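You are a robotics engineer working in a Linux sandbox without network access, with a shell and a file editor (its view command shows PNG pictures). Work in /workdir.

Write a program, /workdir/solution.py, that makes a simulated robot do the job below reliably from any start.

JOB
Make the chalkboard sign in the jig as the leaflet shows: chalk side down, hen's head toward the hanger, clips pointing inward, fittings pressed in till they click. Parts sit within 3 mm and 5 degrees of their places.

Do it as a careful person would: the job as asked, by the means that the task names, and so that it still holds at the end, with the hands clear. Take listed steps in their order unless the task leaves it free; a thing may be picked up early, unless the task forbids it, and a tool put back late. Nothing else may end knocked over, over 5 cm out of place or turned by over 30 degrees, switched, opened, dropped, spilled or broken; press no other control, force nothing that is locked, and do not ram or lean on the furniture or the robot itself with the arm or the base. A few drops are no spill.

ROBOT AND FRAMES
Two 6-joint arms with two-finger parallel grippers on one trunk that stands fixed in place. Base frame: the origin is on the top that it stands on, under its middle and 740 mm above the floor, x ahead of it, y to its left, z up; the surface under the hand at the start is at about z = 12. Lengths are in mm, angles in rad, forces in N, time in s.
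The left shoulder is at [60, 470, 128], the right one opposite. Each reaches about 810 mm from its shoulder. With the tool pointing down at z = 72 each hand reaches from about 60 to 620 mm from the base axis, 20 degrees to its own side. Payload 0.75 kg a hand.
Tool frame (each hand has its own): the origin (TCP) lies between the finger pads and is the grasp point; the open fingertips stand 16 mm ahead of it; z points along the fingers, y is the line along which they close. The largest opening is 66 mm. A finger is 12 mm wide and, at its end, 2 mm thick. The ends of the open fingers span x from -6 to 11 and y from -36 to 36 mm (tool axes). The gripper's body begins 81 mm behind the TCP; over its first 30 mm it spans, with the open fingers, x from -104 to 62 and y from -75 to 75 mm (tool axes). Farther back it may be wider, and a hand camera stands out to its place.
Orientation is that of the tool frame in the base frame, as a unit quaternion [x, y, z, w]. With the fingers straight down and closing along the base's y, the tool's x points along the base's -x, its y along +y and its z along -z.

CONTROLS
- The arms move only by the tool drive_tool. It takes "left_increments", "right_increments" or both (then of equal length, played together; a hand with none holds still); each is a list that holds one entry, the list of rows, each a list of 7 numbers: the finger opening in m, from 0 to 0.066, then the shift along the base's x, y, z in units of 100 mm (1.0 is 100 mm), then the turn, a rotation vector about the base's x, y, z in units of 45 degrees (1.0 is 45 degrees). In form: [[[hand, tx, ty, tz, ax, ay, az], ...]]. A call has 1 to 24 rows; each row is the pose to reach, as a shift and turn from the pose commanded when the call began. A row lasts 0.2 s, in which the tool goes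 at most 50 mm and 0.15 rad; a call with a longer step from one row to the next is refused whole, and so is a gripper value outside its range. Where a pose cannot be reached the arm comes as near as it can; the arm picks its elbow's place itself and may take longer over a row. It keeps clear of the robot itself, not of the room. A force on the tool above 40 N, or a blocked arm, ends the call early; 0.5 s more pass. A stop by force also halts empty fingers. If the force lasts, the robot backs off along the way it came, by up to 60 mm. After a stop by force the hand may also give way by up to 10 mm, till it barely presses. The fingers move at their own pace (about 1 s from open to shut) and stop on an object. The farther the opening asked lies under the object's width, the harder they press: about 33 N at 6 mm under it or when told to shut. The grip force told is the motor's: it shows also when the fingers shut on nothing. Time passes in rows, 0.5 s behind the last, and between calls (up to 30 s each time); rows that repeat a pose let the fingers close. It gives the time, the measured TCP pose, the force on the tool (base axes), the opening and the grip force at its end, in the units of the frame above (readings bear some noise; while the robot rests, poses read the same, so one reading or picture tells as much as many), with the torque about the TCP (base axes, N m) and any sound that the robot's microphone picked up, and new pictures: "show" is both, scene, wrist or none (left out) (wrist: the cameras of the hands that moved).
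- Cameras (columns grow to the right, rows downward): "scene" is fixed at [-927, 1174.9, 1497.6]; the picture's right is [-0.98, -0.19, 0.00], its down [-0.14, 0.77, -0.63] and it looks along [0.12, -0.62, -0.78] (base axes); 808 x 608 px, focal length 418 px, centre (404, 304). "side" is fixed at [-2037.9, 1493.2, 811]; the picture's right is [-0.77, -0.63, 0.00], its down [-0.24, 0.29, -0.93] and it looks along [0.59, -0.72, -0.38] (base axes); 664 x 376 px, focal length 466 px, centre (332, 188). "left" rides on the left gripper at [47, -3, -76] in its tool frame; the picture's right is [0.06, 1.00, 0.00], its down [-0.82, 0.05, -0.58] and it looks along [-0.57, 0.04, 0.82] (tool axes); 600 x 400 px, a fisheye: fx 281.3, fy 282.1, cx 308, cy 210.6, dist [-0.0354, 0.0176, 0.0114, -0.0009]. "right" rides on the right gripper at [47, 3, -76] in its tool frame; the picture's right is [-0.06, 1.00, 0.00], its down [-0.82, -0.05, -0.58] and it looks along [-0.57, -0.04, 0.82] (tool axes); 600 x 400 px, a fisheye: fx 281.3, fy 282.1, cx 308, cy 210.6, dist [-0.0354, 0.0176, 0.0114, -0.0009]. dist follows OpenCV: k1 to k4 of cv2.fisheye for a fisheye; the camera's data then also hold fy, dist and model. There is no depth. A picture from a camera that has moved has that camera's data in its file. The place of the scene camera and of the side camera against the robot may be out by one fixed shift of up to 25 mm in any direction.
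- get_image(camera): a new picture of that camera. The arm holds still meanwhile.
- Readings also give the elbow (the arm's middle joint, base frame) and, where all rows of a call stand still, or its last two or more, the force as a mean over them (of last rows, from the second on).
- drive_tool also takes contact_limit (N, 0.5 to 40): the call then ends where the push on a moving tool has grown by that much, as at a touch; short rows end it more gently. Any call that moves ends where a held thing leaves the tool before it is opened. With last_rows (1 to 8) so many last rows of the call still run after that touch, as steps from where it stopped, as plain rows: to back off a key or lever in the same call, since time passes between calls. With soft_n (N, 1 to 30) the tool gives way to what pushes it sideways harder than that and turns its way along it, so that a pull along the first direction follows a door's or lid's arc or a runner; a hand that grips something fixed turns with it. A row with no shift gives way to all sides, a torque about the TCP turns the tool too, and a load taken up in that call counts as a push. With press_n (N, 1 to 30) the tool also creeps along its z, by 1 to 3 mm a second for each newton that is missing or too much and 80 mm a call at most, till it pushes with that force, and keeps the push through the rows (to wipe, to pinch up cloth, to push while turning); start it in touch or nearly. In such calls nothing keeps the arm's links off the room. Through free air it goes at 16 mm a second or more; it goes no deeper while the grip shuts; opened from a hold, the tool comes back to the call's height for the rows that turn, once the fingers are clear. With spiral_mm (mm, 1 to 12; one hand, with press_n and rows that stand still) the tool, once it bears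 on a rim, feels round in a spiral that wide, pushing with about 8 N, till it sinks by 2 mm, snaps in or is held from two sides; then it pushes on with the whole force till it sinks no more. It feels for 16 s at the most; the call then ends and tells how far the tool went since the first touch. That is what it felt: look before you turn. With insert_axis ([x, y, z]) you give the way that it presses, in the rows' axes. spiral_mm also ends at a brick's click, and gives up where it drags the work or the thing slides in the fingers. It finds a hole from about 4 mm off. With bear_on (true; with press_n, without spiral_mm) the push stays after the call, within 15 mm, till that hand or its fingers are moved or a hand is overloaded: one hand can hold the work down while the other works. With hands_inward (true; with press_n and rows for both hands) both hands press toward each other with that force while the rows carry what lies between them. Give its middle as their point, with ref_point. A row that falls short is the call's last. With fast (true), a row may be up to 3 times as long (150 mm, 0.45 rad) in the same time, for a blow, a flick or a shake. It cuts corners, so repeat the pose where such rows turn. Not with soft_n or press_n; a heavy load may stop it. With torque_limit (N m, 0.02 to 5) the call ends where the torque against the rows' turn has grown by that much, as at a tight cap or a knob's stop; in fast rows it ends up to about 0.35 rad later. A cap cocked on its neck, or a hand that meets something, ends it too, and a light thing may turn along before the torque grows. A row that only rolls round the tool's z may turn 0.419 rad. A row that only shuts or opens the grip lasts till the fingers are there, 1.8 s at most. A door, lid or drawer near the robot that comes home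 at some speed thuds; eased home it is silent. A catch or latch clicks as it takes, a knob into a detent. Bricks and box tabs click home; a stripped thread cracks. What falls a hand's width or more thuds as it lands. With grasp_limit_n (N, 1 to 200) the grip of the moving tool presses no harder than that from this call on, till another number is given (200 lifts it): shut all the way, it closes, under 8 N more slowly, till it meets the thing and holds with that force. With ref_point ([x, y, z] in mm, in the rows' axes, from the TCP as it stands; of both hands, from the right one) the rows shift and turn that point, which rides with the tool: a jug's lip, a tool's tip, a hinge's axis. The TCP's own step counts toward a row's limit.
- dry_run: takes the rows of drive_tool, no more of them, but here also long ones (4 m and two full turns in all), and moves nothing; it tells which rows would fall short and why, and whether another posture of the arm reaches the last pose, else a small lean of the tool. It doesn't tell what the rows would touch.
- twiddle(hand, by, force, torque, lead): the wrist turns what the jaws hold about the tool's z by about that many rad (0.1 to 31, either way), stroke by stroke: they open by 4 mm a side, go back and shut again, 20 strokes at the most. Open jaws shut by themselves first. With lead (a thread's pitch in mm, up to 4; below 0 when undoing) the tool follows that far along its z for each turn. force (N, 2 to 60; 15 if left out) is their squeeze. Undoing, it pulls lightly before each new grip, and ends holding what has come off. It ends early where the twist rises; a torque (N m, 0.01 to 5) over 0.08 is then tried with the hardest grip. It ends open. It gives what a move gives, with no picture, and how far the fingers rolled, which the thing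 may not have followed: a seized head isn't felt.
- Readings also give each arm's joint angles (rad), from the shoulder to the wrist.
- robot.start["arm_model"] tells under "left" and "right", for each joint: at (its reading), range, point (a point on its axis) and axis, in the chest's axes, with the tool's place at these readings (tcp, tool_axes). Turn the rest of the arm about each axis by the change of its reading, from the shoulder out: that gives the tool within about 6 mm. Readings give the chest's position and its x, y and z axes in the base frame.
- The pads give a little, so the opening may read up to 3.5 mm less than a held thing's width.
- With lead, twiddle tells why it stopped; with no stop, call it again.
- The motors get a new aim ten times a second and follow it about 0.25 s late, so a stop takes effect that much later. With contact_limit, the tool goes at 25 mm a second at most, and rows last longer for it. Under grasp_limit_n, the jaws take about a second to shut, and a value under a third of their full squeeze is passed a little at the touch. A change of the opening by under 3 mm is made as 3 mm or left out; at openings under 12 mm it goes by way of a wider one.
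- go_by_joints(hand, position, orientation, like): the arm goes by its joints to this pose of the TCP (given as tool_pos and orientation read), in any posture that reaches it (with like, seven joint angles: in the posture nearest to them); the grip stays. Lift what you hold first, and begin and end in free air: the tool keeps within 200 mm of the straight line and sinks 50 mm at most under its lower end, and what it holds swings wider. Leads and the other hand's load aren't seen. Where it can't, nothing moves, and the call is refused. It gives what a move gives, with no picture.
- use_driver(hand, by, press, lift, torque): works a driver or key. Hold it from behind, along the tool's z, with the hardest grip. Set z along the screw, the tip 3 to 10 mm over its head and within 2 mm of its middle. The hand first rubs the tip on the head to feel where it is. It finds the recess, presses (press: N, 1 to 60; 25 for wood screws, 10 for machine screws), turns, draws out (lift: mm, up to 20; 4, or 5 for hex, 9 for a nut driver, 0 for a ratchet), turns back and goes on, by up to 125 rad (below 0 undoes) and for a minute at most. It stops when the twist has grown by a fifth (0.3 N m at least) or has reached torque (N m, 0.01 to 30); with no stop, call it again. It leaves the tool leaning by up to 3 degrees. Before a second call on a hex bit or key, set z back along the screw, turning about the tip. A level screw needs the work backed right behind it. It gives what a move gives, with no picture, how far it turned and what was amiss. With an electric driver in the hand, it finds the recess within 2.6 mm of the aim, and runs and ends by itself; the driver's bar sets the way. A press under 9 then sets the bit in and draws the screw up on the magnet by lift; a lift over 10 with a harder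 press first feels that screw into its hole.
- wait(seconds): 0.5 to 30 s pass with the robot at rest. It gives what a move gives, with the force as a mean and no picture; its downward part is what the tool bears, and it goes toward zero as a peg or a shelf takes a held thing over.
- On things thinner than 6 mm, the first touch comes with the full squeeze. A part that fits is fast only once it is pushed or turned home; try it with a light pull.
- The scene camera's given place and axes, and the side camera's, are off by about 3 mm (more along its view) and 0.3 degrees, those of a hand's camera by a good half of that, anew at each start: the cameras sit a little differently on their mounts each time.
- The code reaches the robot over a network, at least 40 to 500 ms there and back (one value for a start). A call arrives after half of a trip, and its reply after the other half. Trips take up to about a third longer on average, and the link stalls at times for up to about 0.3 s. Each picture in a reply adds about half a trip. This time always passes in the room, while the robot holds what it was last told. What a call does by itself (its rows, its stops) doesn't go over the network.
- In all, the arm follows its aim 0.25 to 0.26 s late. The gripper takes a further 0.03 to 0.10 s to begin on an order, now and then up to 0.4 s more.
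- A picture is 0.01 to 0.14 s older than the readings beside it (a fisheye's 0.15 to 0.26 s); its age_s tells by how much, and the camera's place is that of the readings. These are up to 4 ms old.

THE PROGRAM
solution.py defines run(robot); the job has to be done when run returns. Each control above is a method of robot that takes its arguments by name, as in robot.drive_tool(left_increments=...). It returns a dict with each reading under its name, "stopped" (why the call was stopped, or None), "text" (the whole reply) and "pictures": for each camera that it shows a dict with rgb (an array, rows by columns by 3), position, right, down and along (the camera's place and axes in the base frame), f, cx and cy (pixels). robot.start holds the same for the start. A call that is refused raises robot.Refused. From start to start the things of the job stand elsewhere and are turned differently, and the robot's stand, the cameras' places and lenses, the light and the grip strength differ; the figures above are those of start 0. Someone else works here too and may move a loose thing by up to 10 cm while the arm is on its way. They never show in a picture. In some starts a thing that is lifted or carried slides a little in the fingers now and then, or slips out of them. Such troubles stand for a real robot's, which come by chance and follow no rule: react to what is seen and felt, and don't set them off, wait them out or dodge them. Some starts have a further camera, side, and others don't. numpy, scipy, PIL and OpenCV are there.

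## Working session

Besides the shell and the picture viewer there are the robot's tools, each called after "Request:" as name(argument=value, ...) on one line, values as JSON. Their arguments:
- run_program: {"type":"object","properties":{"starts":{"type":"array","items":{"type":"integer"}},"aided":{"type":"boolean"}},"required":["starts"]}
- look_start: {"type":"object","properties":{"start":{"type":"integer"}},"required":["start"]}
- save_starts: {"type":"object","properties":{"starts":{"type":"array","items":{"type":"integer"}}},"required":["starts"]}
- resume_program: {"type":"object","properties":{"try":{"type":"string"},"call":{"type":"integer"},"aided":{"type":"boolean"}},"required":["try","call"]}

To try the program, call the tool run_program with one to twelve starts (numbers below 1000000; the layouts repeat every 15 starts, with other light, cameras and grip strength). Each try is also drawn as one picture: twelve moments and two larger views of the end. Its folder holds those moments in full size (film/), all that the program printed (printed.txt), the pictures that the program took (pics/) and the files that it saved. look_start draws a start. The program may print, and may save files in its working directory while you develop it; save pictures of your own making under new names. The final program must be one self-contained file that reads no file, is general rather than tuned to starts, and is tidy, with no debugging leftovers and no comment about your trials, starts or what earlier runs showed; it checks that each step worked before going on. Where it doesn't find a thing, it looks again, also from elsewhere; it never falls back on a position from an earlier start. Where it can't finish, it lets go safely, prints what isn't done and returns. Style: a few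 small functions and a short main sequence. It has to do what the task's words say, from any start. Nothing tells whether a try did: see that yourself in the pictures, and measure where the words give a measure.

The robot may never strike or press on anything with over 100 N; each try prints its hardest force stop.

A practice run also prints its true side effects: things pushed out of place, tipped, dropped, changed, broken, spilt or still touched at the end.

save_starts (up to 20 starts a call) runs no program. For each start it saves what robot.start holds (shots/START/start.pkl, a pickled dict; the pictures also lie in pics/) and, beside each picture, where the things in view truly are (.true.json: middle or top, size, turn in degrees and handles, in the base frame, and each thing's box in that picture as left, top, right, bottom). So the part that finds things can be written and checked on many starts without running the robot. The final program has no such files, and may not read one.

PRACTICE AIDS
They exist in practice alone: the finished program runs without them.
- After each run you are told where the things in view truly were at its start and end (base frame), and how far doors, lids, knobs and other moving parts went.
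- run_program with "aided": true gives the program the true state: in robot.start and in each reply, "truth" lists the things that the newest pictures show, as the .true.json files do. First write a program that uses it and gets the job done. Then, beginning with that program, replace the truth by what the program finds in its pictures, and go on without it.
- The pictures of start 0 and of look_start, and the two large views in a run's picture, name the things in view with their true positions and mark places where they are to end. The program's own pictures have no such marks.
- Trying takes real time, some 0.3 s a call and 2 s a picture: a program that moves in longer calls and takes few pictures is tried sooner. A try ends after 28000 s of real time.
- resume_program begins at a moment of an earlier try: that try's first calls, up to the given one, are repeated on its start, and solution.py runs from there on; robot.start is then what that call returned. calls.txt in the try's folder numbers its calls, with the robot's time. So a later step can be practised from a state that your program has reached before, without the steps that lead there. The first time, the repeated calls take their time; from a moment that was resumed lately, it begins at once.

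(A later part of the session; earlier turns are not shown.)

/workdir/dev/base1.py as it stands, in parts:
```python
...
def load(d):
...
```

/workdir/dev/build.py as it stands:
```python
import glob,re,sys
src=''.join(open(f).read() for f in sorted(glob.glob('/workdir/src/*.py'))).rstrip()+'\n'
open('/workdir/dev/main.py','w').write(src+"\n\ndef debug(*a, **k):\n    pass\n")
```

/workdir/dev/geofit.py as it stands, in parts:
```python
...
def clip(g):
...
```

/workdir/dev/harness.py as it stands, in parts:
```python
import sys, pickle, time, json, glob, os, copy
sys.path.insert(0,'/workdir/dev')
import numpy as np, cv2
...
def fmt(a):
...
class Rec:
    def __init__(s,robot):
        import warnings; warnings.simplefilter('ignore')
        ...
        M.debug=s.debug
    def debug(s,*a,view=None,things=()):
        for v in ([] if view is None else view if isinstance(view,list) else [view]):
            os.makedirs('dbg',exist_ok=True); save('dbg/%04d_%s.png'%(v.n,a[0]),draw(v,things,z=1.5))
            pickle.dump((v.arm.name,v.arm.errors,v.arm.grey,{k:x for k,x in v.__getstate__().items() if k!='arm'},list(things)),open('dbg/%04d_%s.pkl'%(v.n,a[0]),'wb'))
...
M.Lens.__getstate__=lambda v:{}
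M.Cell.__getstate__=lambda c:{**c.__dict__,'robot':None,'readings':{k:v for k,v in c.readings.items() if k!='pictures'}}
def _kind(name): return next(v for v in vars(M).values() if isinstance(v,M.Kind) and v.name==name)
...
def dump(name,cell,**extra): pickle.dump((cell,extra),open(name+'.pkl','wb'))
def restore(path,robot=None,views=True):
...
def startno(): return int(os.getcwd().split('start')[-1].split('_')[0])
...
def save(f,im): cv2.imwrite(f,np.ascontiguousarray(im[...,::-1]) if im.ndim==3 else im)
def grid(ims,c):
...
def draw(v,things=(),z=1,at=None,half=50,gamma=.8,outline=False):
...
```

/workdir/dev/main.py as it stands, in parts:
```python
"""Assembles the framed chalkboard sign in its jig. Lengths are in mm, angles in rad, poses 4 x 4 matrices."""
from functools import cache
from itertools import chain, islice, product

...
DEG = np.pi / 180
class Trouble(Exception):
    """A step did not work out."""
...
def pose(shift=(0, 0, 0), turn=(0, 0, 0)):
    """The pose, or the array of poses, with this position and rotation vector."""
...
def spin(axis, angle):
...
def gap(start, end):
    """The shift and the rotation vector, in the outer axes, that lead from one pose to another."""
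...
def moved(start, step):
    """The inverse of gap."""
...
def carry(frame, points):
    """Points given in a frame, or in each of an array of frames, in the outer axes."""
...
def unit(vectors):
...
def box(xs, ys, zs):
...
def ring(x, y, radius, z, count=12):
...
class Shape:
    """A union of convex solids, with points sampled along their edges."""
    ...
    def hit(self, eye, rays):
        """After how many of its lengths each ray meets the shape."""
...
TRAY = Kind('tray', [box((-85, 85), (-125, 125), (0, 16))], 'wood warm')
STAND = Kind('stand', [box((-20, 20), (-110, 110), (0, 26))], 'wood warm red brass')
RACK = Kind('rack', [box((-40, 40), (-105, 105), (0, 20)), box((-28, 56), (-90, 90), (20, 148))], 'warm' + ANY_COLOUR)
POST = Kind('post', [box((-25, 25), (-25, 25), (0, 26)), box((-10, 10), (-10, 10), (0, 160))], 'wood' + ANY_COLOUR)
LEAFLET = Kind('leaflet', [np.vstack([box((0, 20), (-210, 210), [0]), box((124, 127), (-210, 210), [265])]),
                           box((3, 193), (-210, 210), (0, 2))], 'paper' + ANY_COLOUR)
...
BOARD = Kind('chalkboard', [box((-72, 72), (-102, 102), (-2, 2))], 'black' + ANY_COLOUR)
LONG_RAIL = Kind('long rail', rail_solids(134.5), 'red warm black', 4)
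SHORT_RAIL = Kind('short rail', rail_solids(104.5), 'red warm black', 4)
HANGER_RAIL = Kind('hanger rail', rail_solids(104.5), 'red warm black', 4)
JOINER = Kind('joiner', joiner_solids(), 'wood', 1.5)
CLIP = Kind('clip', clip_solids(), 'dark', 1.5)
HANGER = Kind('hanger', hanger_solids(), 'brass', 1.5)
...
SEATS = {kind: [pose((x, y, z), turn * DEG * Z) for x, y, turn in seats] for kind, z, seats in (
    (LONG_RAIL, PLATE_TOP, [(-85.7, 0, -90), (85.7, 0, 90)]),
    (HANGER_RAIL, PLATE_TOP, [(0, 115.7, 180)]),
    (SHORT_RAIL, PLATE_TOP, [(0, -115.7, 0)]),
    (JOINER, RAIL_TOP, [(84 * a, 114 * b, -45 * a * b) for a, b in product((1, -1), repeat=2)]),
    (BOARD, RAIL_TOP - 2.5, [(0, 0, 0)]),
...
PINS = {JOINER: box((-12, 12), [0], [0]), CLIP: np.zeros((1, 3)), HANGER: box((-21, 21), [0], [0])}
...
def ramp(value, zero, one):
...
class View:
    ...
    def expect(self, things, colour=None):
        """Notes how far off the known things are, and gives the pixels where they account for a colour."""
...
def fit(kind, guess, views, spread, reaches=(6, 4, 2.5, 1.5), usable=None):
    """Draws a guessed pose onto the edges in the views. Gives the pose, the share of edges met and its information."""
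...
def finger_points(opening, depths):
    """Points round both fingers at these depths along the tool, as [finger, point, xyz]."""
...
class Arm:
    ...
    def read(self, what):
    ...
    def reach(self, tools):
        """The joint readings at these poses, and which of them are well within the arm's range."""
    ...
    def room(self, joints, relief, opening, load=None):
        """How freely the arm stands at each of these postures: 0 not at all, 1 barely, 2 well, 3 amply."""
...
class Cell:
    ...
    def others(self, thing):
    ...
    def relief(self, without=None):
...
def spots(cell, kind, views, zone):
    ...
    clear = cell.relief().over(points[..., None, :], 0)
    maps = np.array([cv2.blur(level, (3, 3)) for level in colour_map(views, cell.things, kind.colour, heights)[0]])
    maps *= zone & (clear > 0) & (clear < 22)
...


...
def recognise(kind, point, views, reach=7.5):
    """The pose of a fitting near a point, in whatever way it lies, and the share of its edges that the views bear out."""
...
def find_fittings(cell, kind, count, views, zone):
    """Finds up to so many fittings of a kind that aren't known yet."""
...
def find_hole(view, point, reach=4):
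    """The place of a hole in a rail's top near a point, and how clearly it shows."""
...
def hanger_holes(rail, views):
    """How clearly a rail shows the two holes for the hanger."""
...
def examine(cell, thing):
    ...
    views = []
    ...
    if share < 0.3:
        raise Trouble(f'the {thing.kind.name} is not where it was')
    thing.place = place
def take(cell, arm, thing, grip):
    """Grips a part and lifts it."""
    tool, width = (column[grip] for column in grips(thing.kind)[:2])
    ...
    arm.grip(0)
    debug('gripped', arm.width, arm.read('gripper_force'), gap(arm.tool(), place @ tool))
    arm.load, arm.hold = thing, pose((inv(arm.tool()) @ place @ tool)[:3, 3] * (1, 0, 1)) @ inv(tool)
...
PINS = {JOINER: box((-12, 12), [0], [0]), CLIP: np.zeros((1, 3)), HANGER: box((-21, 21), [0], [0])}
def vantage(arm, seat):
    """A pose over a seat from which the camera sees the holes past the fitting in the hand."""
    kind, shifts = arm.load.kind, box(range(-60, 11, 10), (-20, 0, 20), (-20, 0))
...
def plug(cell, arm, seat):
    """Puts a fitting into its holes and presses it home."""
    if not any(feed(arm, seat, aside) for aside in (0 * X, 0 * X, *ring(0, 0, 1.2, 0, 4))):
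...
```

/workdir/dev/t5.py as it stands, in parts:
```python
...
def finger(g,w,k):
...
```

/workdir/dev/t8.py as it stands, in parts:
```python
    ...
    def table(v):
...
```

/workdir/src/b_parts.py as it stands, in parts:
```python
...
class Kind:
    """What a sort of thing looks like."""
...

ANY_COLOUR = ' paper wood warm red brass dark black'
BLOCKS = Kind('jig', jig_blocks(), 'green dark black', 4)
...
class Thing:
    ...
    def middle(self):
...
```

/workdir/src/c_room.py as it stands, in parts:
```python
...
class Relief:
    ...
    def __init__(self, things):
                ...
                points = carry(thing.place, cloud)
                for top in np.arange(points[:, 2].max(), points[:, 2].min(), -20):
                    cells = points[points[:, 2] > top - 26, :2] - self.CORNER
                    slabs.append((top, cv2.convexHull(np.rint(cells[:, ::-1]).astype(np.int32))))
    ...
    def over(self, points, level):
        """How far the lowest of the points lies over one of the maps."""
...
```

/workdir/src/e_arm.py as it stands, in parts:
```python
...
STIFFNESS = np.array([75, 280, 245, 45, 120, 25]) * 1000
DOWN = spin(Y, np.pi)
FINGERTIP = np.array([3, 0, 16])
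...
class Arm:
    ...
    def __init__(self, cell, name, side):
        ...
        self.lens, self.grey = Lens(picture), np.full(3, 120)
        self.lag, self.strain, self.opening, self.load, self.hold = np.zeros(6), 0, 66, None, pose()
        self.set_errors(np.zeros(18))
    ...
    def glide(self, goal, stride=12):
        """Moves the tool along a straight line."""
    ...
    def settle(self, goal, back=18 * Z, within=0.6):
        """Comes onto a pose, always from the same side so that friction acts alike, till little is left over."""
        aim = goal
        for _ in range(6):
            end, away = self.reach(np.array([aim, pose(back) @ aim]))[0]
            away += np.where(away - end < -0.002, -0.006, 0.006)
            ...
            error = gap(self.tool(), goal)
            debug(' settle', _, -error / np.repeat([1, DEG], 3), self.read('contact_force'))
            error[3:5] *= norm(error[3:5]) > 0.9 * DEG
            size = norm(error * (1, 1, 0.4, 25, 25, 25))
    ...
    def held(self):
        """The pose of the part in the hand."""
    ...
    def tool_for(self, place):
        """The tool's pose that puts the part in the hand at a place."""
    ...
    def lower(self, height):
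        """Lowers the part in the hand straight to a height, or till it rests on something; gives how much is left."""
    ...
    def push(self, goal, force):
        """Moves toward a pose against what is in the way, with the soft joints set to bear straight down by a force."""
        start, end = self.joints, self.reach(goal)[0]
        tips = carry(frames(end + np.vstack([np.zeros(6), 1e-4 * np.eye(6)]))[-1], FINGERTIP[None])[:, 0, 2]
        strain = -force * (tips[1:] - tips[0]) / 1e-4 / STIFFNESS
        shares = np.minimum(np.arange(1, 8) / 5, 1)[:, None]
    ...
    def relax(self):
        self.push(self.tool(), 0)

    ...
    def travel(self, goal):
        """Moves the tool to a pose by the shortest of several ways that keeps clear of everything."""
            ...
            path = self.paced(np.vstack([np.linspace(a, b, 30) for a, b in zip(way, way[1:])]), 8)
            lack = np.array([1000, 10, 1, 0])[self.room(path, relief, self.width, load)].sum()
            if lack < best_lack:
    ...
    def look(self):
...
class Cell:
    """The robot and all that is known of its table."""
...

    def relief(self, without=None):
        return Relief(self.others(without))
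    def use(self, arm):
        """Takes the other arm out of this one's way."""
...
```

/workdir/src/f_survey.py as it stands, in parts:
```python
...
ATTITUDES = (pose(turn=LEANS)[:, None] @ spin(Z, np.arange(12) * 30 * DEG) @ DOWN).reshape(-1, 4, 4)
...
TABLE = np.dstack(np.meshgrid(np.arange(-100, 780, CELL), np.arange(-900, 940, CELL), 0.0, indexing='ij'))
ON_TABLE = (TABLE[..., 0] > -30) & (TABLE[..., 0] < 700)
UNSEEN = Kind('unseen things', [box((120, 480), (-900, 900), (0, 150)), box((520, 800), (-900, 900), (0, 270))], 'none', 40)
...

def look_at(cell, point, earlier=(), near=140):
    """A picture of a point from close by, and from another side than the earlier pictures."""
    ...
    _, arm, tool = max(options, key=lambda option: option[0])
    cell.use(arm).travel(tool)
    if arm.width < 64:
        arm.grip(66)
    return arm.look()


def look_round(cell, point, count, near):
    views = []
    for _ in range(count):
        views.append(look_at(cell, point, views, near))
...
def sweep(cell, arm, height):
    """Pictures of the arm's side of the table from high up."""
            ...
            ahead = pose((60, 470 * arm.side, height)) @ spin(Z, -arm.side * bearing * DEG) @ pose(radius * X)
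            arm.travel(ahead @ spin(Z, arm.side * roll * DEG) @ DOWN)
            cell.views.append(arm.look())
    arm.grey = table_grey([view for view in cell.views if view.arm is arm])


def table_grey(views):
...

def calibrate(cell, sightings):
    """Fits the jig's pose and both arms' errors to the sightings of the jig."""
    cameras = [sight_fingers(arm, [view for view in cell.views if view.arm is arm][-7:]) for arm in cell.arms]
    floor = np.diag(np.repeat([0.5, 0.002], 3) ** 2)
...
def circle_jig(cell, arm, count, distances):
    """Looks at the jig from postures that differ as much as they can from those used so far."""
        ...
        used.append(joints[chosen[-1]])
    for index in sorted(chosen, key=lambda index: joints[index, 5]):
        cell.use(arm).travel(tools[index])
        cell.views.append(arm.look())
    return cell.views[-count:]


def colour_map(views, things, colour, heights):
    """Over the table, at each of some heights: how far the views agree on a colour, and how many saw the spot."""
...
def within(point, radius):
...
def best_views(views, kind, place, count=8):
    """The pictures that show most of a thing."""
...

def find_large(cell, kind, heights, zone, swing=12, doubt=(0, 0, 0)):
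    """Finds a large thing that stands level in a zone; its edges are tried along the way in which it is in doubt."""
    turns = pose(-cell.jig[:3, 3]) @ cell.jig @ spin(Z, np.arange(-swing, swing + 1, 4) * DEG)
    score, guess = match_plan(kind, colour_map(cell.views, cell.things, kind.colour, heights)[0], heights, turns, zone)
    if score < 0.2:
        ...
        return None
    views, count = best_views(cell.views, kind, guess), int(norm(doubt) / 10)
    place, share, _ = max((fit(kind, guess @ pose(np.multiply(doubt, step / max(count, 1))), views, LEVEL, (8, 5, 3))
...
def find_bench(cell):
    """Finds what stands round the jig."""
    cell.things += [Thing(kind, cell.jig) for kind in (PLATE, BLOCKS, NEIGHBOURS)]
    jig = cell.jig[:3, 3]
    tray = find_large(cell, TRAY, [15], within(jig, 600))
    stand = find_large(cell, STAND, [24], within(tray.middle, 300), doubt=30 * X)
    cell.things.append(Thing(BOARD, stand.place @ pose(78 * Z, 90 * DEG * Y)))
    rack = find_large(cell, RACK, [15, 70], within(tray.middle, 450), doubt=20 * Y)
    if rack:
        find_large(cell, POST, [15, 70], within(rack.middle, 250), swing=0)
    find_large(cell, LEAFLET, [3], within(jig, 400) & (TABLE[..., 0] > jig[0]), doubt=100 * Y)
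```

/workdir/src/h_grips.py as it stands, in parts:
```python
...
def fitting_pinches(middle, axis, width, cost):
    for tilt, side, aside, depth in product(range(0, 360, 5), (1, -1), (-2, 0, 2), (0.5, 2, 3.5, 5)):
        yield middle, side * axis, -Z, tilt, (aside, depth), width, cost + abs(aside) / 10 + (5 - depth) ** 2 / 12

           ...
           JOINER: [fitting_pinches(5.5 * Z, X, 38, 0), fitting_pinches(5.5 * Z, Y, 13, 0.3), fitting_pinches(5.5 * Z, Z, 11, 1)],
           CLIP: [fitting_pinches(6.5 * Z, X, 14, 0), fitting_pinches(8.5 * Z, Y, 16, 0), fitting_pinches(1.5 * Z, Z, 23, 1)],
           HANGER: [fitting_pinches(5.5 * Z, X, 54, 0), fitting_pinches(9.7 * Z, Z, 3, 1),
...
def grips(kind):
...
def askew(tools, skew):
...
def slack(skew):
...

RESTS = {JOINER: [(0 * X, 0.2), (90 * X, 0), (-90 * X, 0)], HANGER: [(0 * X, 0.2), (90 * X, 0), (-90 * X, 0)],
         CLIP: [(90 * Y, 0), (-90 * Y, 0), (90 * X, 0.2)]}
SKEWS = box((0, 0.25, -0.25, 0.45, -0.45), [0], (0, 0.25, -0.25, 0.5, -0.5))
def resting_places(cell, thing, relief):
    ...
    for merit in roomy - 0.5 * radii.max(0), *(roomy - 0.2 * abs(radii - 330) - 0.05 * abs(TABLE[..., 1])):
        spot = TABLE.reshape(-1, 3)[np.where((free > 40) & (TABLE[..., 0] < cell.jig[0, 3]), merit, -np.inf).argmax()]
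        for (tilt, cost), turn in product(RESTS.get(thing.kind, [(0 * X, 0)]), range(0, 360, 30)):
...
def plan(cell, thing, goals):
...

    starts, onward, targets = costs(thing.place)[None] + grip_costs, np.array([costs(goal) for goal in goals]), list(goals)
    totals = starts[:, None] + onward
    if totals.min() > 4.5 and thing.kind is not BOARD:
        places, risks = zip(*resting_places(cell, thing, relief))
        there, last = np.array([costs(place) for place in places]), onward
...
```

```bash
cd /workdir && cat > dev/t27.py <<'EOF'
from harness import *
cases=[(1,274,-455),(2,602,-169),(4,659,-230),(7,521,-115),(12,520,-15),(11,302,-443)]
ims=[]
for s,x,y in cases:
    cell,_=restore(f'runs/008_start{s}/f.pkl')
    t=min([t for t in cell.things if t.kind in PINS],key=lambda t:norm(t.place[:2,3]-(x,y)))
    for v in cell.views: v.expect(cell.others(t))
    for v in best_views(cell.views,t.kind,t.place,2):
        ims.append(draw(v,[u for u in cell.things if u.kind in(LEAFLET,RACK,POST,CLIP)],z=1.6,at=t.middle,half=100))
save('v/a.png',grid(ims,4))
EOF
rm -f v/a.png; python3 dev/t27.py
```

```text
(no output)
```

View /workdir/v/a.png

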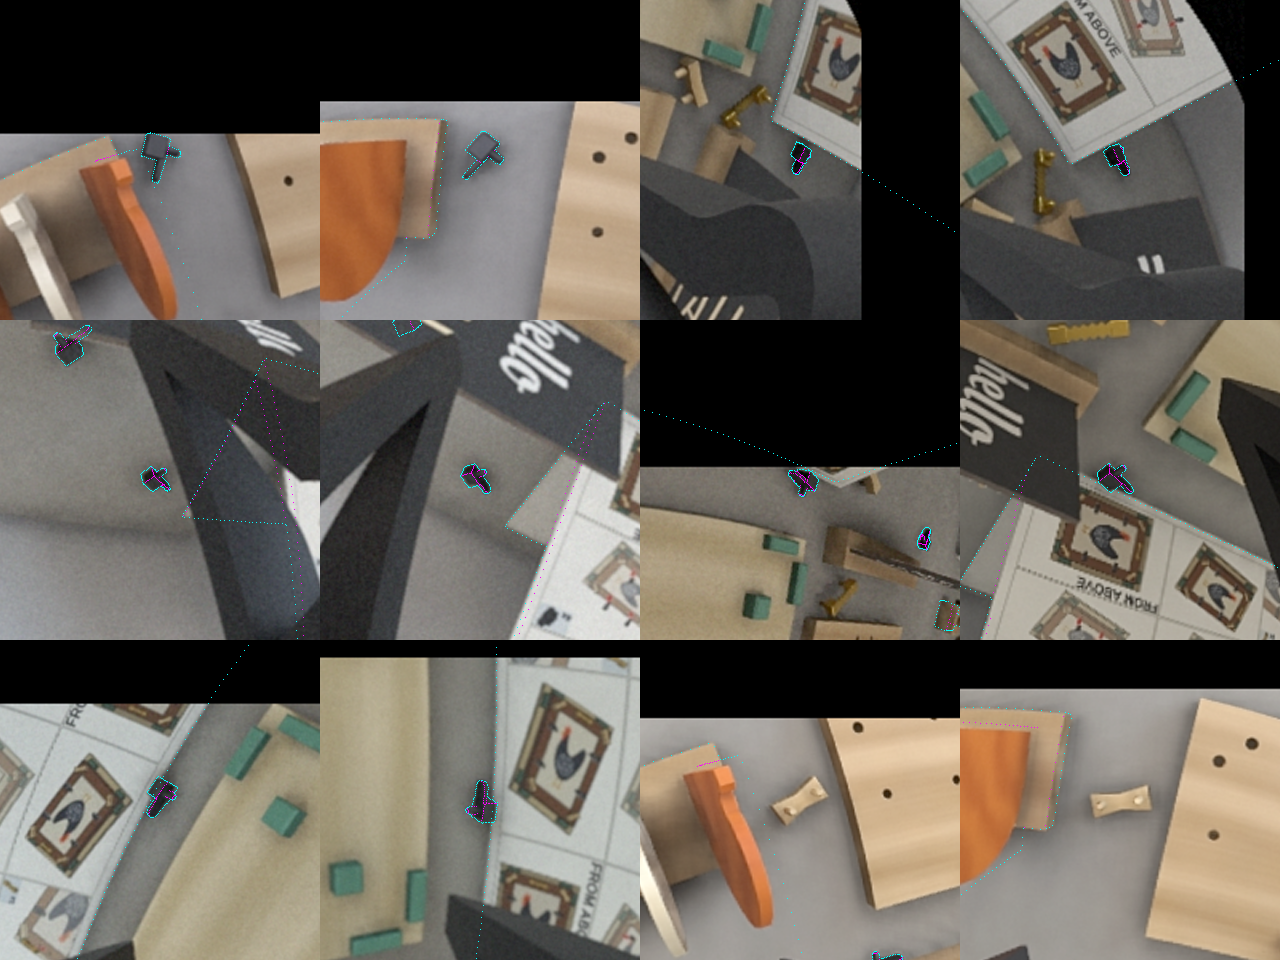

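```bash
cd /workdir && python3 - <<'EOF'
import re
p='src/c_room.py'; s=open(p).read()
s=s.replace("points[:, 2].min(), -20):","points[:, 2].min(), -6):").replace("top - 26","top - 9")
open(p,'w').write(s)
p='src/h_grips.py'; s=open(p).read()
s=s.replace("fitting_pinches(1.5 * Z, Z, 23, 1)],","fitting_pinches(1.5 * Z, Z, 23, 1),\n                  fitting_pinches((0, 18, 1.5), Z, 3, 1)],")
open(p,'w').write(s)
EOF
python3 dev/build.py; cat > dev/t28.py <<'EOF'
from harness import *
cases=[(1,274,-455),(2,602,-169),(2,275,-133),(3,359,-364),(3,164,-350),(3,500,-202),(4,659,-230),(7,521,-115),(8,389,-169),(9,414,-267),(9,458,-164),(11,302,-443),(11,443,-165),(12,520,-15),(14,380,-386),(14,432,-163)]
def run(c):
    s,x,y=c
    cell,_=restore(f'runs/008_start{s}/f.pkl',views=False)
    t=min([t for t in cell.things if t.kind in PINS],key=lambda t:norm(t.place[:2,3]-(x,y)))
    cell.things=[u for u in cell.things if (u.kind not in(BOARD,JOINER) or t.kind is JOINER)]
    low=carry(t.place,t.kind.shape.points)[:,2].min(); t.place=pose(-low*Z)@t.place
    t0=time.time(); R=cell.relief(t); dt=time.time()-t0; arm=cell.arms[1]
    tools0,widths,gc=grips(t.kind); n=np.zeros(5,int); ok=[]
    for skew in SKEWS:
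        tools=askew(t.place@tools0,skew); lean=np.arccos(np.clip(-tools[:,2,2],-1,1))
        for w in np.unique(widths):
            T=tools[(lean<1.1)&(widths==w)]
            if not len(T): continue
            op=min(66,w+slack(skew)); tips=R.over(carry(T,finger_points(op,(16,11,6,0,-8,-18)).reshape(-1,3)),0)>0
            q,good=arm.reach(T); room=arm.room(q,R,op)>0
            n+=[len(T),tips.sum(),(tips&good).sum(),(room&good).sum(),0]
        a=awkwardness(arm,t.kind,t.place,skew,R); n[4]+=np.isfinite(a).sum()
        if np.isfinite(a).any(): ok.append((round((a+gc).min()+5*norm(skew),1),widths[(a+gc).argmin()],tuple(skew)))
    print(c,t.kind.name,'%.2f'%dt,n,fmt(sorted(ok)[:2]),flush=True)
from multiprocessing import Pool
Pool(2).map(run,cases,1)
EOF
python3 dev/t28.py
```

```text
(1, 274, -455) clip 0.18 [2101  244  182    0    0] ()
(2, 602, -169) clip 0.18 [3179   70   22    0    0] ()
(2, 275, -133) clip 0.12 [4514    0    0    0    0] ()
(3, 359, -364) clip 0.14 [2948    1    1    0    0] ()
(3, 164, -350) clip 0.12 [4772   70   45    0    0] ()
(3, 500, -202) clip 0.17 [1801   42   35    0    0] ()
(4, 659, -230) clip 0.12 [1768  804    6    4    3] ((5.10 16 (-0.45 0.00 0.25)) (5.80 16 (-0.45 0.00 0.50)))
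(7, 521, -115) clip 0.18 [3082   50   18    0    0] ()
(8, 389, -169) clip 0.17 [4883    0    0    0    0] ()
(9, 414, -267) clip 0.18 [3206    0    0    0    0] ()
(9, 458, -164) clip 0.13 [14736  2647  2193   965   964] ((0.60 14 (0.00 0.00 0.00)) (1.50 14 (0.00 0.00 0.25)))
(11, 443, -165) clip 0.15 [4334    0    0    0    0] ()
(12, 520, -15) clip 0.18 [5504   46    0    0    0] ()
(14, 380, -386) joiner 0.14 [14712   626   493     2     1] ((5.50 38 (0.25 0.00 0.50)))
(14, 432, -163) clip 0.11 [1768    0    0    0    0] ()
(11, 302, -443) joiner 0.12 [43200  7244  6540  2769  2754] ((0.50 13 (0.00 0.00 0.00)) (1.70 13 (0.00 0.00 -0.25)))
```

```bash
cd /workdir && python3 - <<'EOF'
p='src/h_grips.py'; s=open(p).read()
s=s.replace("yield middle, side * axis, -Z, tilt,","yield middle, side * axis, np.roll(axis, 1), tilt,")
s=s.replace("""RESTS = {JOINER: [(0 * X, 0.2), (90 * X, 0), (-90 * X, 0)], HANGER: [(0 * X, 0.2), (90 * X, 0), (-90 * X, 0)],
         CLIP: [(90 * Y, 0), (-90 * Y, 0), (90 * X, 0.2)]}""","""RESTS = dict.fromkeys((JOINER, HANGER), [(0 * X, 0.2), (90 * X, 0), (-90 * X, 0), (180 * X, 0)])
RESTS[CLIP] = [(90 * Y, 0), (-90 * Y, 0), (90 * X, 0.2), (180 * X, 0.2)]""")
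open(p,'w').write(s)
EOF
python3 dev/build.py; python3 dev/t28.py
```

```text
(2, 602, -169) clip 0.19 [26202  8074  4025  1445  1445] ((1.30 3 (0.00 0.00 0.00)) (2.60 3 (0.00 0.00 0.25)))
(1, 274, -455) clip 0.19 [25124  5553  4447   555   514] ((2.50 23 (0.00 0.00 0.00)) (3.10 23 (-0.25 0.00 0.25)))
(2, 275, -133) clip 0.13 [27249  1259  1201  1121  1121] ((1.40 3 (0.00 0.00 0.00)) (2.70 3 (0.00 0.00 0.25)))
(3, 359, -364) clip 0.17 [25971  4199  3416  3026  2926] ((1.10 3 (0.00 0.00 0.00)) (2.40 3 (-0.25 0.00 0.00)))
(3, 164, -350) clip 0.12 [27435  5888  1517   212   212] ((2.90 3 (0.25 0.00 0.00)) (3.20 23 (0.00 0.00 0.25)))
(4, 659, -230) clip 0.20 [24959 11971  1144   471   447] ((1.30 23 (0.00 0.00 0.00)) (2.80 23 (0.00 0.00 -0.25)))
(3, 500, -202) clip 0.17 [24848  6018  4667  1814  1810] ((1.40 3 (0.00 0.00 0.00)) (2.50 3 (0.00 0.00 0.25)))
(7, 521, -115) clip 0.12 [26537  3063  1471  1002   965] ((3.10 3 (-0.25 0.00 0.00)) (3.10 3 (0.25 0.00 0.00)))
(8, 389, -169) clip 0.15 [28098  5682  5545  5099  5097] ((1.10 3 (0.00 0.00 0.00)) (2.40 3 (-0.25 0.00 0.00)))
(9, 414, -267) clip 0.16 [26853  2789  2789  2022  2022] ((1.30 3 (0.00 0.00 0.00)) (2.40 3 (-0.25 0.00 0.00)))
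(9, 458, -164) clip 0.14 [19382  2901  2193   965   964] ((0.60 14 (0.00 0.00 0.00)) (1.50 14 (0.00 0.00 0.25)))
(11, 443, -165) clip 0.11 [27453  5777  5088  4104  3914] ((1.10 3 (0.00 0.00 0.00)) (2.40 3 (0.00 0.00 0.25)))
(11, 302, -443) joiner 0.19 [30485  6932  6258  1411  1396] ((0.50 13 (0.00 0.00 0.00)) (1.70 13 (0.00 0.00 -0.25)))
(12, 520, -15) clip 0.16 [29799  6268   769   590   508] ((3.50 3 (0.45 0.00 0.00)) (3.70 3 (-0.45 0.00 0.00)))
(14, 380, -386) joiner 0.19 [19912  3979  3500   615   578] ((1.30 11 (0.00 0.00 0.00)) (2.40 11 (0.25 0.00 0.00)))
(14, 432, -163) clip 0.16 [24935  3884  1600   592   570] ((1.70 3 (0.00 0.00 0.00)) (2.40 3 (-0.25 0.00 0.00)))
```

```bash
cd /workdir && python3 - <<'EOF'
def sub(p,*pairs):
    s=open(p).read()
    for a,b in zip(pairs[::2],pairs[1::2]):
        assert s.count(a)==1,(p,a,s.count(a))
        s=s.replace(a,b)
    open(p,'w').write(s)
open('dev/ed.py','w').write('''def sub(p,*pairs):
    import glob
    p=glob.glob('/workdir/src/'+p+'*')[0] if '/' not in p else p
    s=open(p).read()
    for a,b in zip(pairs[::2],pairs[1::2]):
        assert s.count(a)==1,(p,a,s.count(a))
        s=s.replace(a,b)
    open(p,'w').write(s)
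''')
sub('src/e_arm.py',
"self.lag, self.strain, self.opening, self.load, self.hold = np.zeros(6), 0, 66, None, pose()",
"self.lag, self.strain, self.opening = np.zeros(6), 0, 66\n        self.load = self.hold = self.first_hold = self.source = self.target = None",
"""        for _ in range(6):
            end, away""","""        for attempt in range(6):
            end, away""",
"""            error[3:5] *= norm""","""            if attempt and error[:3] @ unit(back) < -4:
                raise Trouble(f'something is in the way of the {self.name} hand')
            error[3:5] *= norm""",
'''with the soft joints set to bear straight down by a force."""''','''with the soft joints strained so as to bear by a force."""''',
"FINGERTIP[None])[:, 0, 2]\n        strain = -force * (tips[1:] - tips[0]) / 1e-4 / STIFFNESS","FINGERTIP[None])[:, 0]\n        strain = (tips[1:] - tips[0]) @ force / 1e-4 / STIFFNESS",
"self.push(self.tool(), 0)","self.push(self.tool(), 0 * Z)",
"self.room(path, relief, self.width, load)","self.room(path, relief, self.opening or self.width, load)",
)
sub('src/h_grips.py',
"""    starts, onward, targets = costs(thing.place)[None] + grip_costs, np.array([costs(goal) for goal in goals]), list(goals)
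""","""    starts, onward, targets = costs(thing.place)[None] + grip_costs, np.array([costs(goal) for goal in goals]), list(goals)
    if thing.kind in PINS:
        onward += np.tile(6 * ramp(tools[:, 2, :3] @ unit(cell.arms[0].camera[:3, 3] - FINGERTIP), 0.75, 0.3), 2)
""")
sub('src/f_survey.py',
'''    cell.use(arm)
    for radius''','''    views = []
    for radius''',
'''            arm.travel(ahead @ spin(Z, arm.side * roll * DEG) @ DOWN)
            cell.views.append(arm.look())
    arm.grey = table_grey([view for view in cell.views if view.arm is arm])
''','''            views.append(look_from(cell, arm, ahead @ spin(Z, arm.side * roll * DEG) @ DOWN))
    return views
''',
'''    cell.use(arm).travel(tool)
    if arm.width < 64:
        arm.grip(66)
    return arm.look()
''','''    return look_from(cell, arm, tool)
''',
'''def look_at(cell''','''def look_from(cell, arm, tool):
    cell.use(arm).travel(tool)
    if arm.width < 64:
        arm.grip(66)
    return arm.look()


def look_at(cell''',
'''    for index in sorted(chosen, key=lambda index: joints[index, 5]):
        cell.use(arm).travel(tools[index])
        cell.views.append(arm.look())
    return cell.views[-count:]
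''','''    return [look_from(cell, arm, tools[index]) for index in sorted(chosen, key=lambda index: joints[index, 5])]
''',
'''def find_large(cell, kind, heights, zone, swing=12, doubt=(0, 0, 0)):''','''def find_large(cell, kind, views, zone, heights, swing=12, doubt=(0, 0, 0)):''',
"colour_map(cell.views, cell.things, kind.colour","colour_map(views, cell.things, kind.colour",
"best_views(cell.views, kind, guess)","best_views(views, kind, guess)",
'''    jig = cell.jig[:3, 3]
    tray = find_large(cell, TRAY, [15], within(jig, 600))
    stand = find_large(cell, STAND, [24], within(tray.middle, 300), doubt=30 * X)
    cell.things.append(Thing(BOARD, stand.place @ pose(78 * Z, 90 * DEG * Y)))
    rack = find_large(cell, RACK, [15, 70], within(tray.middle, 450), doubt=20 * Y)
    if rack:
        find_large(cell, POST, [15, 70], within(rack.middle, 250), swing=0)
    find_large(cell, LEAFLET, [3], within(jig, 400) & (TABLE[..., 0] > jig[0]), doubt=100 * Y)
''','''    jig, views = cell.jig[:3, 3], cell.views
    tray = find_large(cell, TRAY, views, within(jig, 600), [15])
    stand = tray and find_large(cell, STAND, views, within(tray.middle, 300), [24], doubt=30 * X)
    if not stand:
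        raise Trouble('the stand with the chalkboard is not in sight')
    cell.things.append(Thing(BOARD, stand.place @ pose(78 * Z, 90 * DEG * Y)))
    rack = find_large(cell, RACK, views, within(tray.middle, 450), [15, 70], doubt=20 * Y)
    if rack:
        find_large(cell, POST, views, within(rack.middle, 250), [15, 70], swing=0)
    find_large(cell, LEAFLET, views, within(jig, 400) & (TABLE[..., 0] > jig[0]), [3], doubt=100 * Y)
''')
EOF
cat > src/i_handling.py <<'EOF'
# ---------------------------------------------------------------- picking up and putting down

def levelled(kind, place):
    """A pose with any slight tilt taken out, since parts rest on their faces."""
    up = place[:3, abs(place[2, :3]).argmax()]
    tilt = np.cross(up * np.sign(up[2]), Z)
    return moved(place, np.r_[0, 0, 0, tilt * (norm(tilt) * kind.shape.radius < 2)])


def examine(cell, thing):
    """Looks closely at a part from two sides and corrects its pose; gives the pictures, or none if it isn't there."""
    views = look_round(cell, thing.middle, 2, 140 if thing.kind in PINS else 210)
    for view in views:
        view.expect(cell.others(thing))
    if thing.kind in PINS:
        place, share = recognise(thing.kind, thing.middle, views)
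    else:
        place, share, _ = max((fit(thing.kind, thing.place @ pose(along * X), views, np.repeat([8, 0.08], 3), (9, 6, 4, 2.5, 2))
                               for along in (0, -12, 12)), key=lambda result: result[1])
    debug('examine', thing.kind.name, place, share, gap(thing.place, place) / np.repeat([1, DEG], 3), view=views, things=[Thing(thing.kind, place)])
    if share < 0.35:
        return []
    thing.place = levelled(thing.kind, place)
    return views


def find_parts(cell, kind, views, zone):
    if kind in PINS:
        return find_fittings(cell, kind, 2, views, zone)
    return [cell.things.pop()] if find_large(cell, kind, views, zone, [kind.shape.middle[2]], 180) else []


def candidates(cell, kind):
    """Where a loose part of a kind may be: where it last was, then round that place, then anywhere on the table."""
    for thing in cell.loose(kind)[::-1]:
        cell.things.remove(thing)
        yield thing
        views = [look_at(cell, point, near=220) for point in ring(*thing.middle[:2], 70, 20, 5)]
        yield from find_parts(cell, kind, views, within(thing.middle, 170))
    views = [view for arm in cell.arms for view in sweep(cell, arm, 215)] + look_round(cell, cell.jig[:3, 3], 3, 260)
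    yield from find_parts(cell, kind, views, ON_TABLE)


def pick_out(cell, kind):
    """A loose part of a kind, with its pose checked from close by."""
    for thing in candidates(cell, kind):
        cell.things.append(thing)
        if examine(cell, thing):
            return thing
        cell.things.remove(thing)
    raise Trouble(f'no {kind.name} is in sight')


def take(cell, arm, thing, grip, skew):
    """Grips a part and lifts it."""
    tool, width = (column[grip] for column in grips(thing.kind)[:2])
    arm.opening = min(66, width + slack(skew) + 16 * (thing.kind is BOARD))
    cell.use(arm).travel(askew(thing.place @ tool, skew) @ pose(-30 * Z))
    view = arm.look()
    view.expect(cell.others(thing))
    place, share, _ = fit(thing.kind, thing.place, [view], np.array([3, 3, 0.3, 0.005, 0.005, 0.05]))
    debug('take', gap(thing.place, place) / np.repeat([1, DEG], 3), share, view=view, things=[Thing(thing.kind, place)])
    if share > 0.2:
        thing.place = place
    elif thing.kind is not BOARD:
        raise Trouble(f'the {thing.kind.name} is not where it was')
    goal = askew(thing.place @ tool, skew)
    back = -15 * goal[:3, 2]
    arm.settle(pose(back) @ goal, back, 1.5)
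    arm.settle(goal, back, 1)
    arm.grip(0)
    debug('gripped', width, arm.width, arm.read('gripper_force'), gap(arm.tool(), goal) / np.repeat([1, DEG], 3))
    if arm.width < 1.2 or abs(arm.width - width) > 3 + 20 * norm(skew):
        arm.grip(width + slack(skew))
        raise Trouble(f'the fingers did not shut on the {thing.kind.name} as they should')
    arm.load, arm.source = thing, thing.place
    arm.hold = arm.first_hold = pose((inv(arm.tool()) @ goal)[:3, 3] * (1, 0, 1) + 4 * norm(skew) * Z) @ inv(tool)
    arm.glide(pose(32 * Z) @ arm.tool(), 6)


SLIDES = [pose(FINGERTIP + (x, 0, z), turn * Y) @ pose(-FINGERTIP) for x, z, turn in product((0, -5, 5), (0, -5, 5), (0, -0.25, 0.25))]


def check_hold(arm):
    """Measures how the part sits between the fingers, where it may have slid; gives the picture."""
    view, kind = arm.look(), arm.load.kind
    view.camera = arm.camera
    hold, share, _ = fit(kind, arm.first_hold, [view], np.array([1, 0.5, 1, 0.01, 0.03, 0.02]))
    slid, slid_share, _ = max((fit(kind, slide @ arm.first_hold, [view], np.array([4, 0.5, 4, 0.02, 0.2, 0.02])) for slide in SLIDES),
                              key=lambda result: result[1])
    view.camera = arm.tool() @ arm.camera
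    debug('hold', gap(arm.first_hold, hold) / np.repeat([1, DEG], 3), share, 'slid', gap(arm.first_hold, slid) / np.repeat([1, DEG], 3), slid_share, view=view, things=[Thing(kind, arm.tool() @ hold)])
    if slid_share > share + 0.1:
        hold = arm.first_hold = slid
    arm.hold = hold
    view.expect([Thing(kind, arm.held)])
    return view


def let_go(arm):
    arm.relax()
    arm.load.place, arm.load = arm.held, None
    arm.grip(arm.width + 9)
    arm.glide(arm.tool() @ pose(-30 * Z), 6)


def set_down(arm, place):
    arm.travel(arm.tool_for(pose(30 * Z) @ place))
    check_hold(arm)
    arm.settle(arm.tool_for(pose(12 * Z) @ place), within=3)
    arm.lower(place[2, 3] - 1)
    let_go(arm)


def back_off(cell):
    """Brings the hands into free air after a mishap, and notes where a part was lost."""
    for arm in cell.arms:
        if arm.load and arm.width < 1.2:
            place = pose(-arm.held[2, 3] * Z) @ arm.held
            sunk = cell.relief(arm.load).over(carry(place, arm.load.kind.shape.points), 0)
            arm.load.place, arm.load = pose(-sunk * Z) @ place, None
        if arm.tool()[2, 3] < 100:
            arm.glide(pose(25 * Z) @ arm.tool() if arm.load else arm.tool() @ pose(-30 * Z), 6)


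def touch(cell, point):
    """Sets the shut fingertips of one hand on a point; gives that arm."""
    tools, relief, options = pose(point + 12 * Z) @ ATTITUDES @ pose(-FINGERTIP), cell.relief(), []
    for arm in cell.arms:
        joints, good = arm.reach(tools)
        good &= arm.reach(pose(20 * Z) @ tools)[1] & (arm.room(joints, relief, 0) > 0)
        options += [(tool[2, 2] + 0.01 * norm(angles - arm.joints), arm, tool) for tool, angles in zip(tools[good], joints[good])]
    if not options:
        raise Trouble('no hand gets there')
    _, arm, tool = min(options, key=lambda option: option[0])
    arm.grip(0)
    cell.use(arm).travel(pose(20 * Z) @ tool)
    arm.settle(tool, within=1.5)
    arm.hold = pose(FINGERTIP)
    arm.lower(point[2] - 2)
    return arm


EOF
cat > src/j_steps.py <<'EOF'
# ---------------------------------------------------------------- fitting the parts

def lay_rail(cell, arm, seat):
    """Lays a rail between the jig's blocks; the short ones come in from outside, against the mitres."""
    arm.travel(arm.tool_for(pose(38 * Z) @ seat))
    check_hold(arm)
    back = 14 * Z - (0 if arm.load.kind is LONG_RAIL else 8) * seat[:3, 1]
    over = arm.tool_for(seat @ pose((0, 0.3, 15)))
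    arm.settle(pose(back) @ over, back, 2)
    arm.settle(over, back)
    if arm.lower(seat[2, 3] - 1.5) > 1.5:
        arm.push(pose(-2 * Z) @ arm.tool(), -6 * Z)
    debug('laid', gap(seat, arm.held) / np.repeat([1, DEG], 3), arm.read('contact_force'))
    let_go(arm)


def vantage(arm, seat):
    """A pose over a seat from which the camera sees the holes past the fitting in the hand."""
    kind, shifts = arm.load.kind, box(range(-60, 11, 10), (-20, 0, 20), (-20, 0))
    tools = pose(32 * Z) @ arm.tool_for(seat) @ pose(shifts)
    rims = carry(seat, np.vstack([ring(x, y, 9, 0) for x, y, _ in PINS[kind]]))
    hand = Shape([carry(arm.hold, solid) for solid in kind.shape.solids] + list(finger_points(arm.width, (-30, 16))), 20)
    eye = arm.camera[:3, 3]
    hidden = [np.isfinite(hand.hit(eye, points - eye)).mean() for points in carry(inv(tools), rims)]
    joints, good = arm.reach(tools)
    room = arm.room(joints, arm.cell.relief(arm.load), arm.width, carry(arm.hold, kind.shape.points[::5]))
    return tools[np.argmin(norm(shifts, axis=1) / 500 + hidden + np.array([9, 0.5, 0.1, 0])[room * good])]


def sight_holes(arm, seat):
    """Where the holes for the fitting in the hand are."""
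    arm.travel(vantage(arm, seat))
    view, pins = check_hold(arm), carry(seat, PINS[arm.load.kind])
    holes, contrasts = map(np.array, zip(*(find_hole(view, pin) for pin in pins)))
    debug('holes', *(holes - pins)[:, :2], contrasts, 'pitch', norm(holes[0] - holes[-1]))
    seen = contrasts > 0.35
    return holes if seen.all() else pins + (holes - pins)[seen].sum(0)


def close_mitre(arm, aim, holes, first):
    """Draws two rails together with one pin of the joiner in the hand."""
    tip, along = PINS[JOINER][first] - 10 * Z, unit(holes[1 - first] - holes[first])
    tilted = aim @ spin(Y, np.sign(tip[0]) * 11 * DEG)
    tilted = pose(holes[first] - carry(tilted, tip)) @ tilted
    arm.settle(arm.tool_for(pose(6 * Z) @ tilted))
    arm.lower(tilted[2, 3] - 5)
    arm.push(pose(3 * along) @ arm.tool(), 3 * along - Z)
    debug('drawn', gap(tilted, arm.held) / np.repeat([1, DEG], 3), along, arm.read('contact_force'))
    arm.relax()


def feed(arm, seat):
    """Feeds a fitting's pins into their holes, looking anew after each miss; tells whether they went in."""
    pins = carry(seat, PINS[arm.load.kind])
    for attempt, aside in enumerate([*np.zeros((4, 3)), *ring(0, 0, 0.8, 0, 4), *ring(0, 0, 1.5, 0, 6)]):
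        holes = sight_holes(arm, seat) + aside
        turn = np.cross(unit(pins[-1] - pins[0]), unit(holes[-1] - holes[0]))
        aim = moved(seat, np.r_[(holes - pins).mean(0), 0.8 * turn])
        if arm.load.kind is JOINER and norm(holes[1] - holes[0]) > 24.8 and attempt % 3 < 2:
            close_mitre(arm, aim, holes, attempt % 3)
        else:
            arm.settle(arm.tool_for(pose(16 * Z) @ aim))
            left = arm.lower(seat[2, 3] + 4)
            debug('fed', left, aside, gap(aim, arm.held) / np.repeat([1, DEG], 3), arm.read('contact_force'))
            if left < 1.8:
                return True
        arm.glide(pose(20 * Z) @ arm.tool())
    return False


def press(arm, thing, seat):
    """Presses a fitting down, harder and harder, till it clicks."""
    arm.cell.heard = ''
    with suppress(Trouble):
        for force in 8, 18, 26, 32, 37:
            arm.push(pose(min(seat[2, 3] - arm.held[2, 3], -1) * Z) @ arm.tool(), -force * Z)
            debug('press', force, gap(seat, arm.held) / np.repeat([1, DEG], 3), arm.read('contact_force'), arm.width)
            if 'snap' in arm.cell.heard:
                break
    thing.fitted = 'snap' in arm.cell.heard


def plug(cell, arm, seat):
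    """Puts a fitting into its holes and presses it home."""
    if feed(arm, seat):
        press(arm, arm.load, seat)
        let_go(arm)
    else:
        set_down(arm, arm.source)


def press_home(cell, thing, seat):
    """Presses with the fingertips on a fitting that stands in its holes."""
    arm = touch(cell, carry(thing.place, thing.kind.shape.points[:, 2].max() * Z))
    arm.hold = inv(arm.tool()) @ thing.place
    press(arm, thing, seat)
    arm.glide(pose(30 * Z) @ arm.tool(), 6)


BOARD_ENTRY = pose(97 * Y, -17 * DEG * X) @ pose(-102 * Y)
BUSY_HAND = Kind('hand', [np.vstack([box((-10, 15), (-10, 10), [16]), box((-120, 70), (-85, 85), (-70, -450))])], 'dark black', 12)


def watch_board(cell, arm):
    """Measures with the other hand's camera how the board sits in this hand."""
    board = arm.load
    board.place = arm.held
    cell.things.append(Thing(BUSY_HAND, arm.tool()))
    try:
        examine(cell, board)
        cell.use(arm)
    finally:
        cell.things.pop()
    arm.hold = inv(arm.tool()) @ board.place


def lay_board(cell, arm, entry):
    """Sets the board's far edge into the rabbet, then lets its near edge down on the lower finger."""
    seat = entry @ inv(BOARD_ENTRY)
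    across, ahead = seat[:3, :2].T
    arm.travel(arm.tool_for(pose(35 * Z) @ entry))
    watch_board(cell, arm)
    arm.settle(arm.tool_for(pose(12 * Z) @ entry))
    arm.lower(entry[2, 3] - 2)
    arm.push(pose(7 * ahead) @ arm.tool(), 2 * ahead)
    debug('board in', gap(entry, arm.held) / np.repeat([1, DEG], 3), arm.read('contact_force'))
    arm.load.place, arm.load = seat, None
    arm.grip(40)
    tip = min(carry(arm.tool(), FINGERTIP + box([0], (-20, 20), [0])), key=lambda point: point[2])
    end = carry(seat, np.array([carry(inv(seat), tip)[0], -92, 7]))
    arm.glide(pose(end, -33 * DEG * across) @ pose(-tip) @ arm.tool(), 3)
    debug('board down', arm.read('contact_force'))
    arm.glide(pose(-18 * ahead) @ arm.tool(), 2)
    arm.glide(pose(40 * Z) @ arm.tool())


def slide_board(cell, board, seat):
    """Draws the board toward its seat with the fingertips, by the corner that is farthest out."""
    corners = box((-45, 45), (-70, 70), [2])
    errors = (carry(seat, corners) - carry(board.place, corners)) * (1, 1, 0)
    worst = norm(errors, axis=1).argmax()
    arm = touch(cell, carry(board.place, corners[worst]))
    arm.push(pose(errors[worst] - 3 * Z) @ arm.tool(), 3 * unit(errors[worst]) - 4 * Z)
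    arm.glide(pose(30 * Z) @ arm.tool(), 6)


# ---------------------------------------------------------------- the job

def survey(cell):
    """Finds the jig, the arms' errors, and everything on the table."""
    cell.things.append(Thing(UNSEEN, pose()))
    for arm in cell.arms:
        views = sweep(cell, arm, 235)
        arm.grey = table_grey(views)
        cell.views += views
    calibrate(cell)
    for arm in cell.arms[::-1]:
        cell.views += circle_jig(cell, arm, 5, (290, 340))
    calibrate(cell)
    cell.things.pop()
    find_bench(cell)
    for kind in LONG_RAIL, LONG_RAIL, SHORT_RAIL, SHORT_RAIL:
        find_large(cell, kind, cell.views, ON_TABLE, [17], 180)
    for kind in JOINER, HANGER, CLIP:
        cell.things += find_fittings(cell, kind, len(SEATS[kind]), cell.views, ON_TABLE)


def tell_hanger_rail(cell):
    """Tells the hanger rail from the short one by its two more holes."""
    marks = {}
    for _ in range(2):
        rail = pick_out(cell, SHORT_RAIL)
        rail.kind = HANGER_RAIL
        marks[rail] = hanger_holes(rail, look_round(cell, rail.middle, 1, 160))
    debug('hanger holes', *marks.values())
    min(marks, key=marks.get).kind = SHORT_RAIL


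def misfit(thing, seat):
    """How far a part lies off a seat at the most: across, and in height."""
    errors = carry(thing.place, thing.kind.shape.points) - carry(seat, thing.kind.shape.points)
    return norm(errors[:, :2], axis=1).max(), abs(errors[:, 2]).max()


def free_seats(cell, kind):
    taken = [thing.place for thing in cell.things if thing.kind is kind and thing.fitted]
    seats = [cell.jig @ seat @ spin(Z, turn) for seat in SEATS[kind] for turn in (0, np.pi)[:len(PINS.get(kind, [0]))]]
    return [seat for seat in seats if all(norm(gap(seat, place)[:3]) > 20 for place in taken)]


def advance(cell, kind):
    """Looks at a loose part of a kind and does the next thing that it needs."""
    seats, thing = free_seats(cell, kind), pick_out(cell, kind)
    seat = min(seats, key=lambda seat: misfit(thing, seat))
    across, height = misfit(thing, seat)
    debug('misfit', across, height)
    if kind in PINS:
        if across < 3 and height < 9:
            press_home(cell, thing, seat)
    else:
        thing.fitted = across < 3.5 and height < 2.8
    if kind is BOARD and not thing.fitted and height < 25:
        slide_board(cell, thing, seat)
    elif not thing.fitted:
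        goals = [seat @ BOARD_ENTRY] if kind is BOARD else seats
        arm, grip, skew, target = plan(cell, thing, goals)
        put = plug if kind in PINS else lay_board if kind is BOARD else lay_rail
        arm.errand = partial(put, cell, arm, target) if any(target is goal for goal in goals) else partial(set_down, arm, target)
        take(cell, arm, thing, grip, skew)


def install(cell, kind):
    """Fills all the seats for a kind of part."""
    for _ in range(12 + 12 * len(SEATS[kind])):
        if not free_seats(cell, kind):
            return
        try:
            next((arm.errand for arm in cell.arms if arm.load), partial(advance, cell, kind))()
        except Trouble as trouble:
            print(f'{kind.name}: {trouble}')
            debug('TROUBLE', trouble)
            back_off(cell)
        debug('CHECKPOINT', cell)
    raise Trouble(f'a {kind.name} does not go into its place')


def run(robot):
    cell = Cell(robot)
    try:
        survey(cell)
        tell_hanger_rail(cell)
        for kind in SEATS:
            install(cell, kind)
    except (Trouble, robot.Refused) as trouble:
        print(trouble)
    for arm in cell.arms:
        arm.travel(arm.rest)
EOF
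python3 - <<'EOF'
import sys; sys.path.insert(0,'/workdir/dev')
from ed import sub
sub('a_',"from functools import cache\n","from contextlib import suppress\nfrom functools import cache, partial\n")
sub('e_',"self.source = self.target = None","self.source = self.errand = None",
"    def relief(self, without","    def loose(self, kind):\n        return [thing for thing in self.things if thing.kind is kind and not thing.fitted]\n\n    def relief(self, without")
sub('f_','def calibrate(cell, sightings):','def calibrate(cell):',
'''    cameras = [sight_fingers''','''    sightings = list(filter(None, map(sight_jig, cell.views)))
    if {view.arm for view, _, _ in sightings} != set(cell.arms):
        raise Trouble('the jig is not in sight')
    cameras = [sight_fingers''',
"ON_TABLE = (TABLE[..., 0] > -30) & (TABLE[..., 0] < 700)","ON_TABLE = (abs(TABLE[..., 0] - 350) < 390) & (np.hypot(TABLE[..., 0] - 60, abs(TABLE[..., 1]) - 470) > 125)",
"(free > 40) & (TABLE[..., 0] < cell.jig[0, 3])","(free > 45) & (TABLE[..., 0] < cell.jig[0, 3])")
sub('dev/harness.py',"    def debug(s,*a,view=None,things=()):\n","    def debug(s,*a,view=None,things=()):\n        if isinstance(a[0],str) and a[0]=='CHECKPOINT': dump('n%d'%s.n,a[1]); a=a[:1]\n",
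"M.Cell.__getstate__=lambda c:{**c.__dict__,'robot':None,","M.Cell.__getstate__=lambda c:{**c.__dict__,'robot':None,'views':c.views if getattr(c,'keep',0) else [],",
"def __init__(s,robot):","def __init__(s,robot,n=0):","s.n=0;","s.n=n;")
EOF
python3 dev/build.py && python3 -c "
import sys; sys.path.insert(0,'dev'); import harness" && cat > solution.py <<'EOF'
import sys; sys.path.insert(0,'/workdir/dev')
from harness import *
def run(robot):
    r=Rec(robot,75); cell,_=restore('/workdir/runs/008_start%d/f.pkl'%startno(),r,views=False); cell.views=[]
    board=cell.loose(BOARD)[0]
    views=look_round(cell,carry(board.place,np.array([30,0,90.])),3,160)
    M.debug('back',view=views,things=[board])
    cell.loose(HANGER_RAIL)[0].kind=SHORT_RAIL
    tell_hanger_rail(cell)
    for kind in list(SEATS)[:4]:
        install(cell,kind)
EOF
```

```text
Traceback (most recent call last):
  File "<stdin>", line 6, in <module>
  File "/workdir/dev/ed.py", line 6, in sub
    assert s.count(a)==1,(p,a,s.count(a))
           ^^^^^^^^^^^^^
AssertionError: ('/workdir/src/f_survey.py', '(free > 40) & (TABLE[..., 0] < cell.jig[0, 3])', 0)
```

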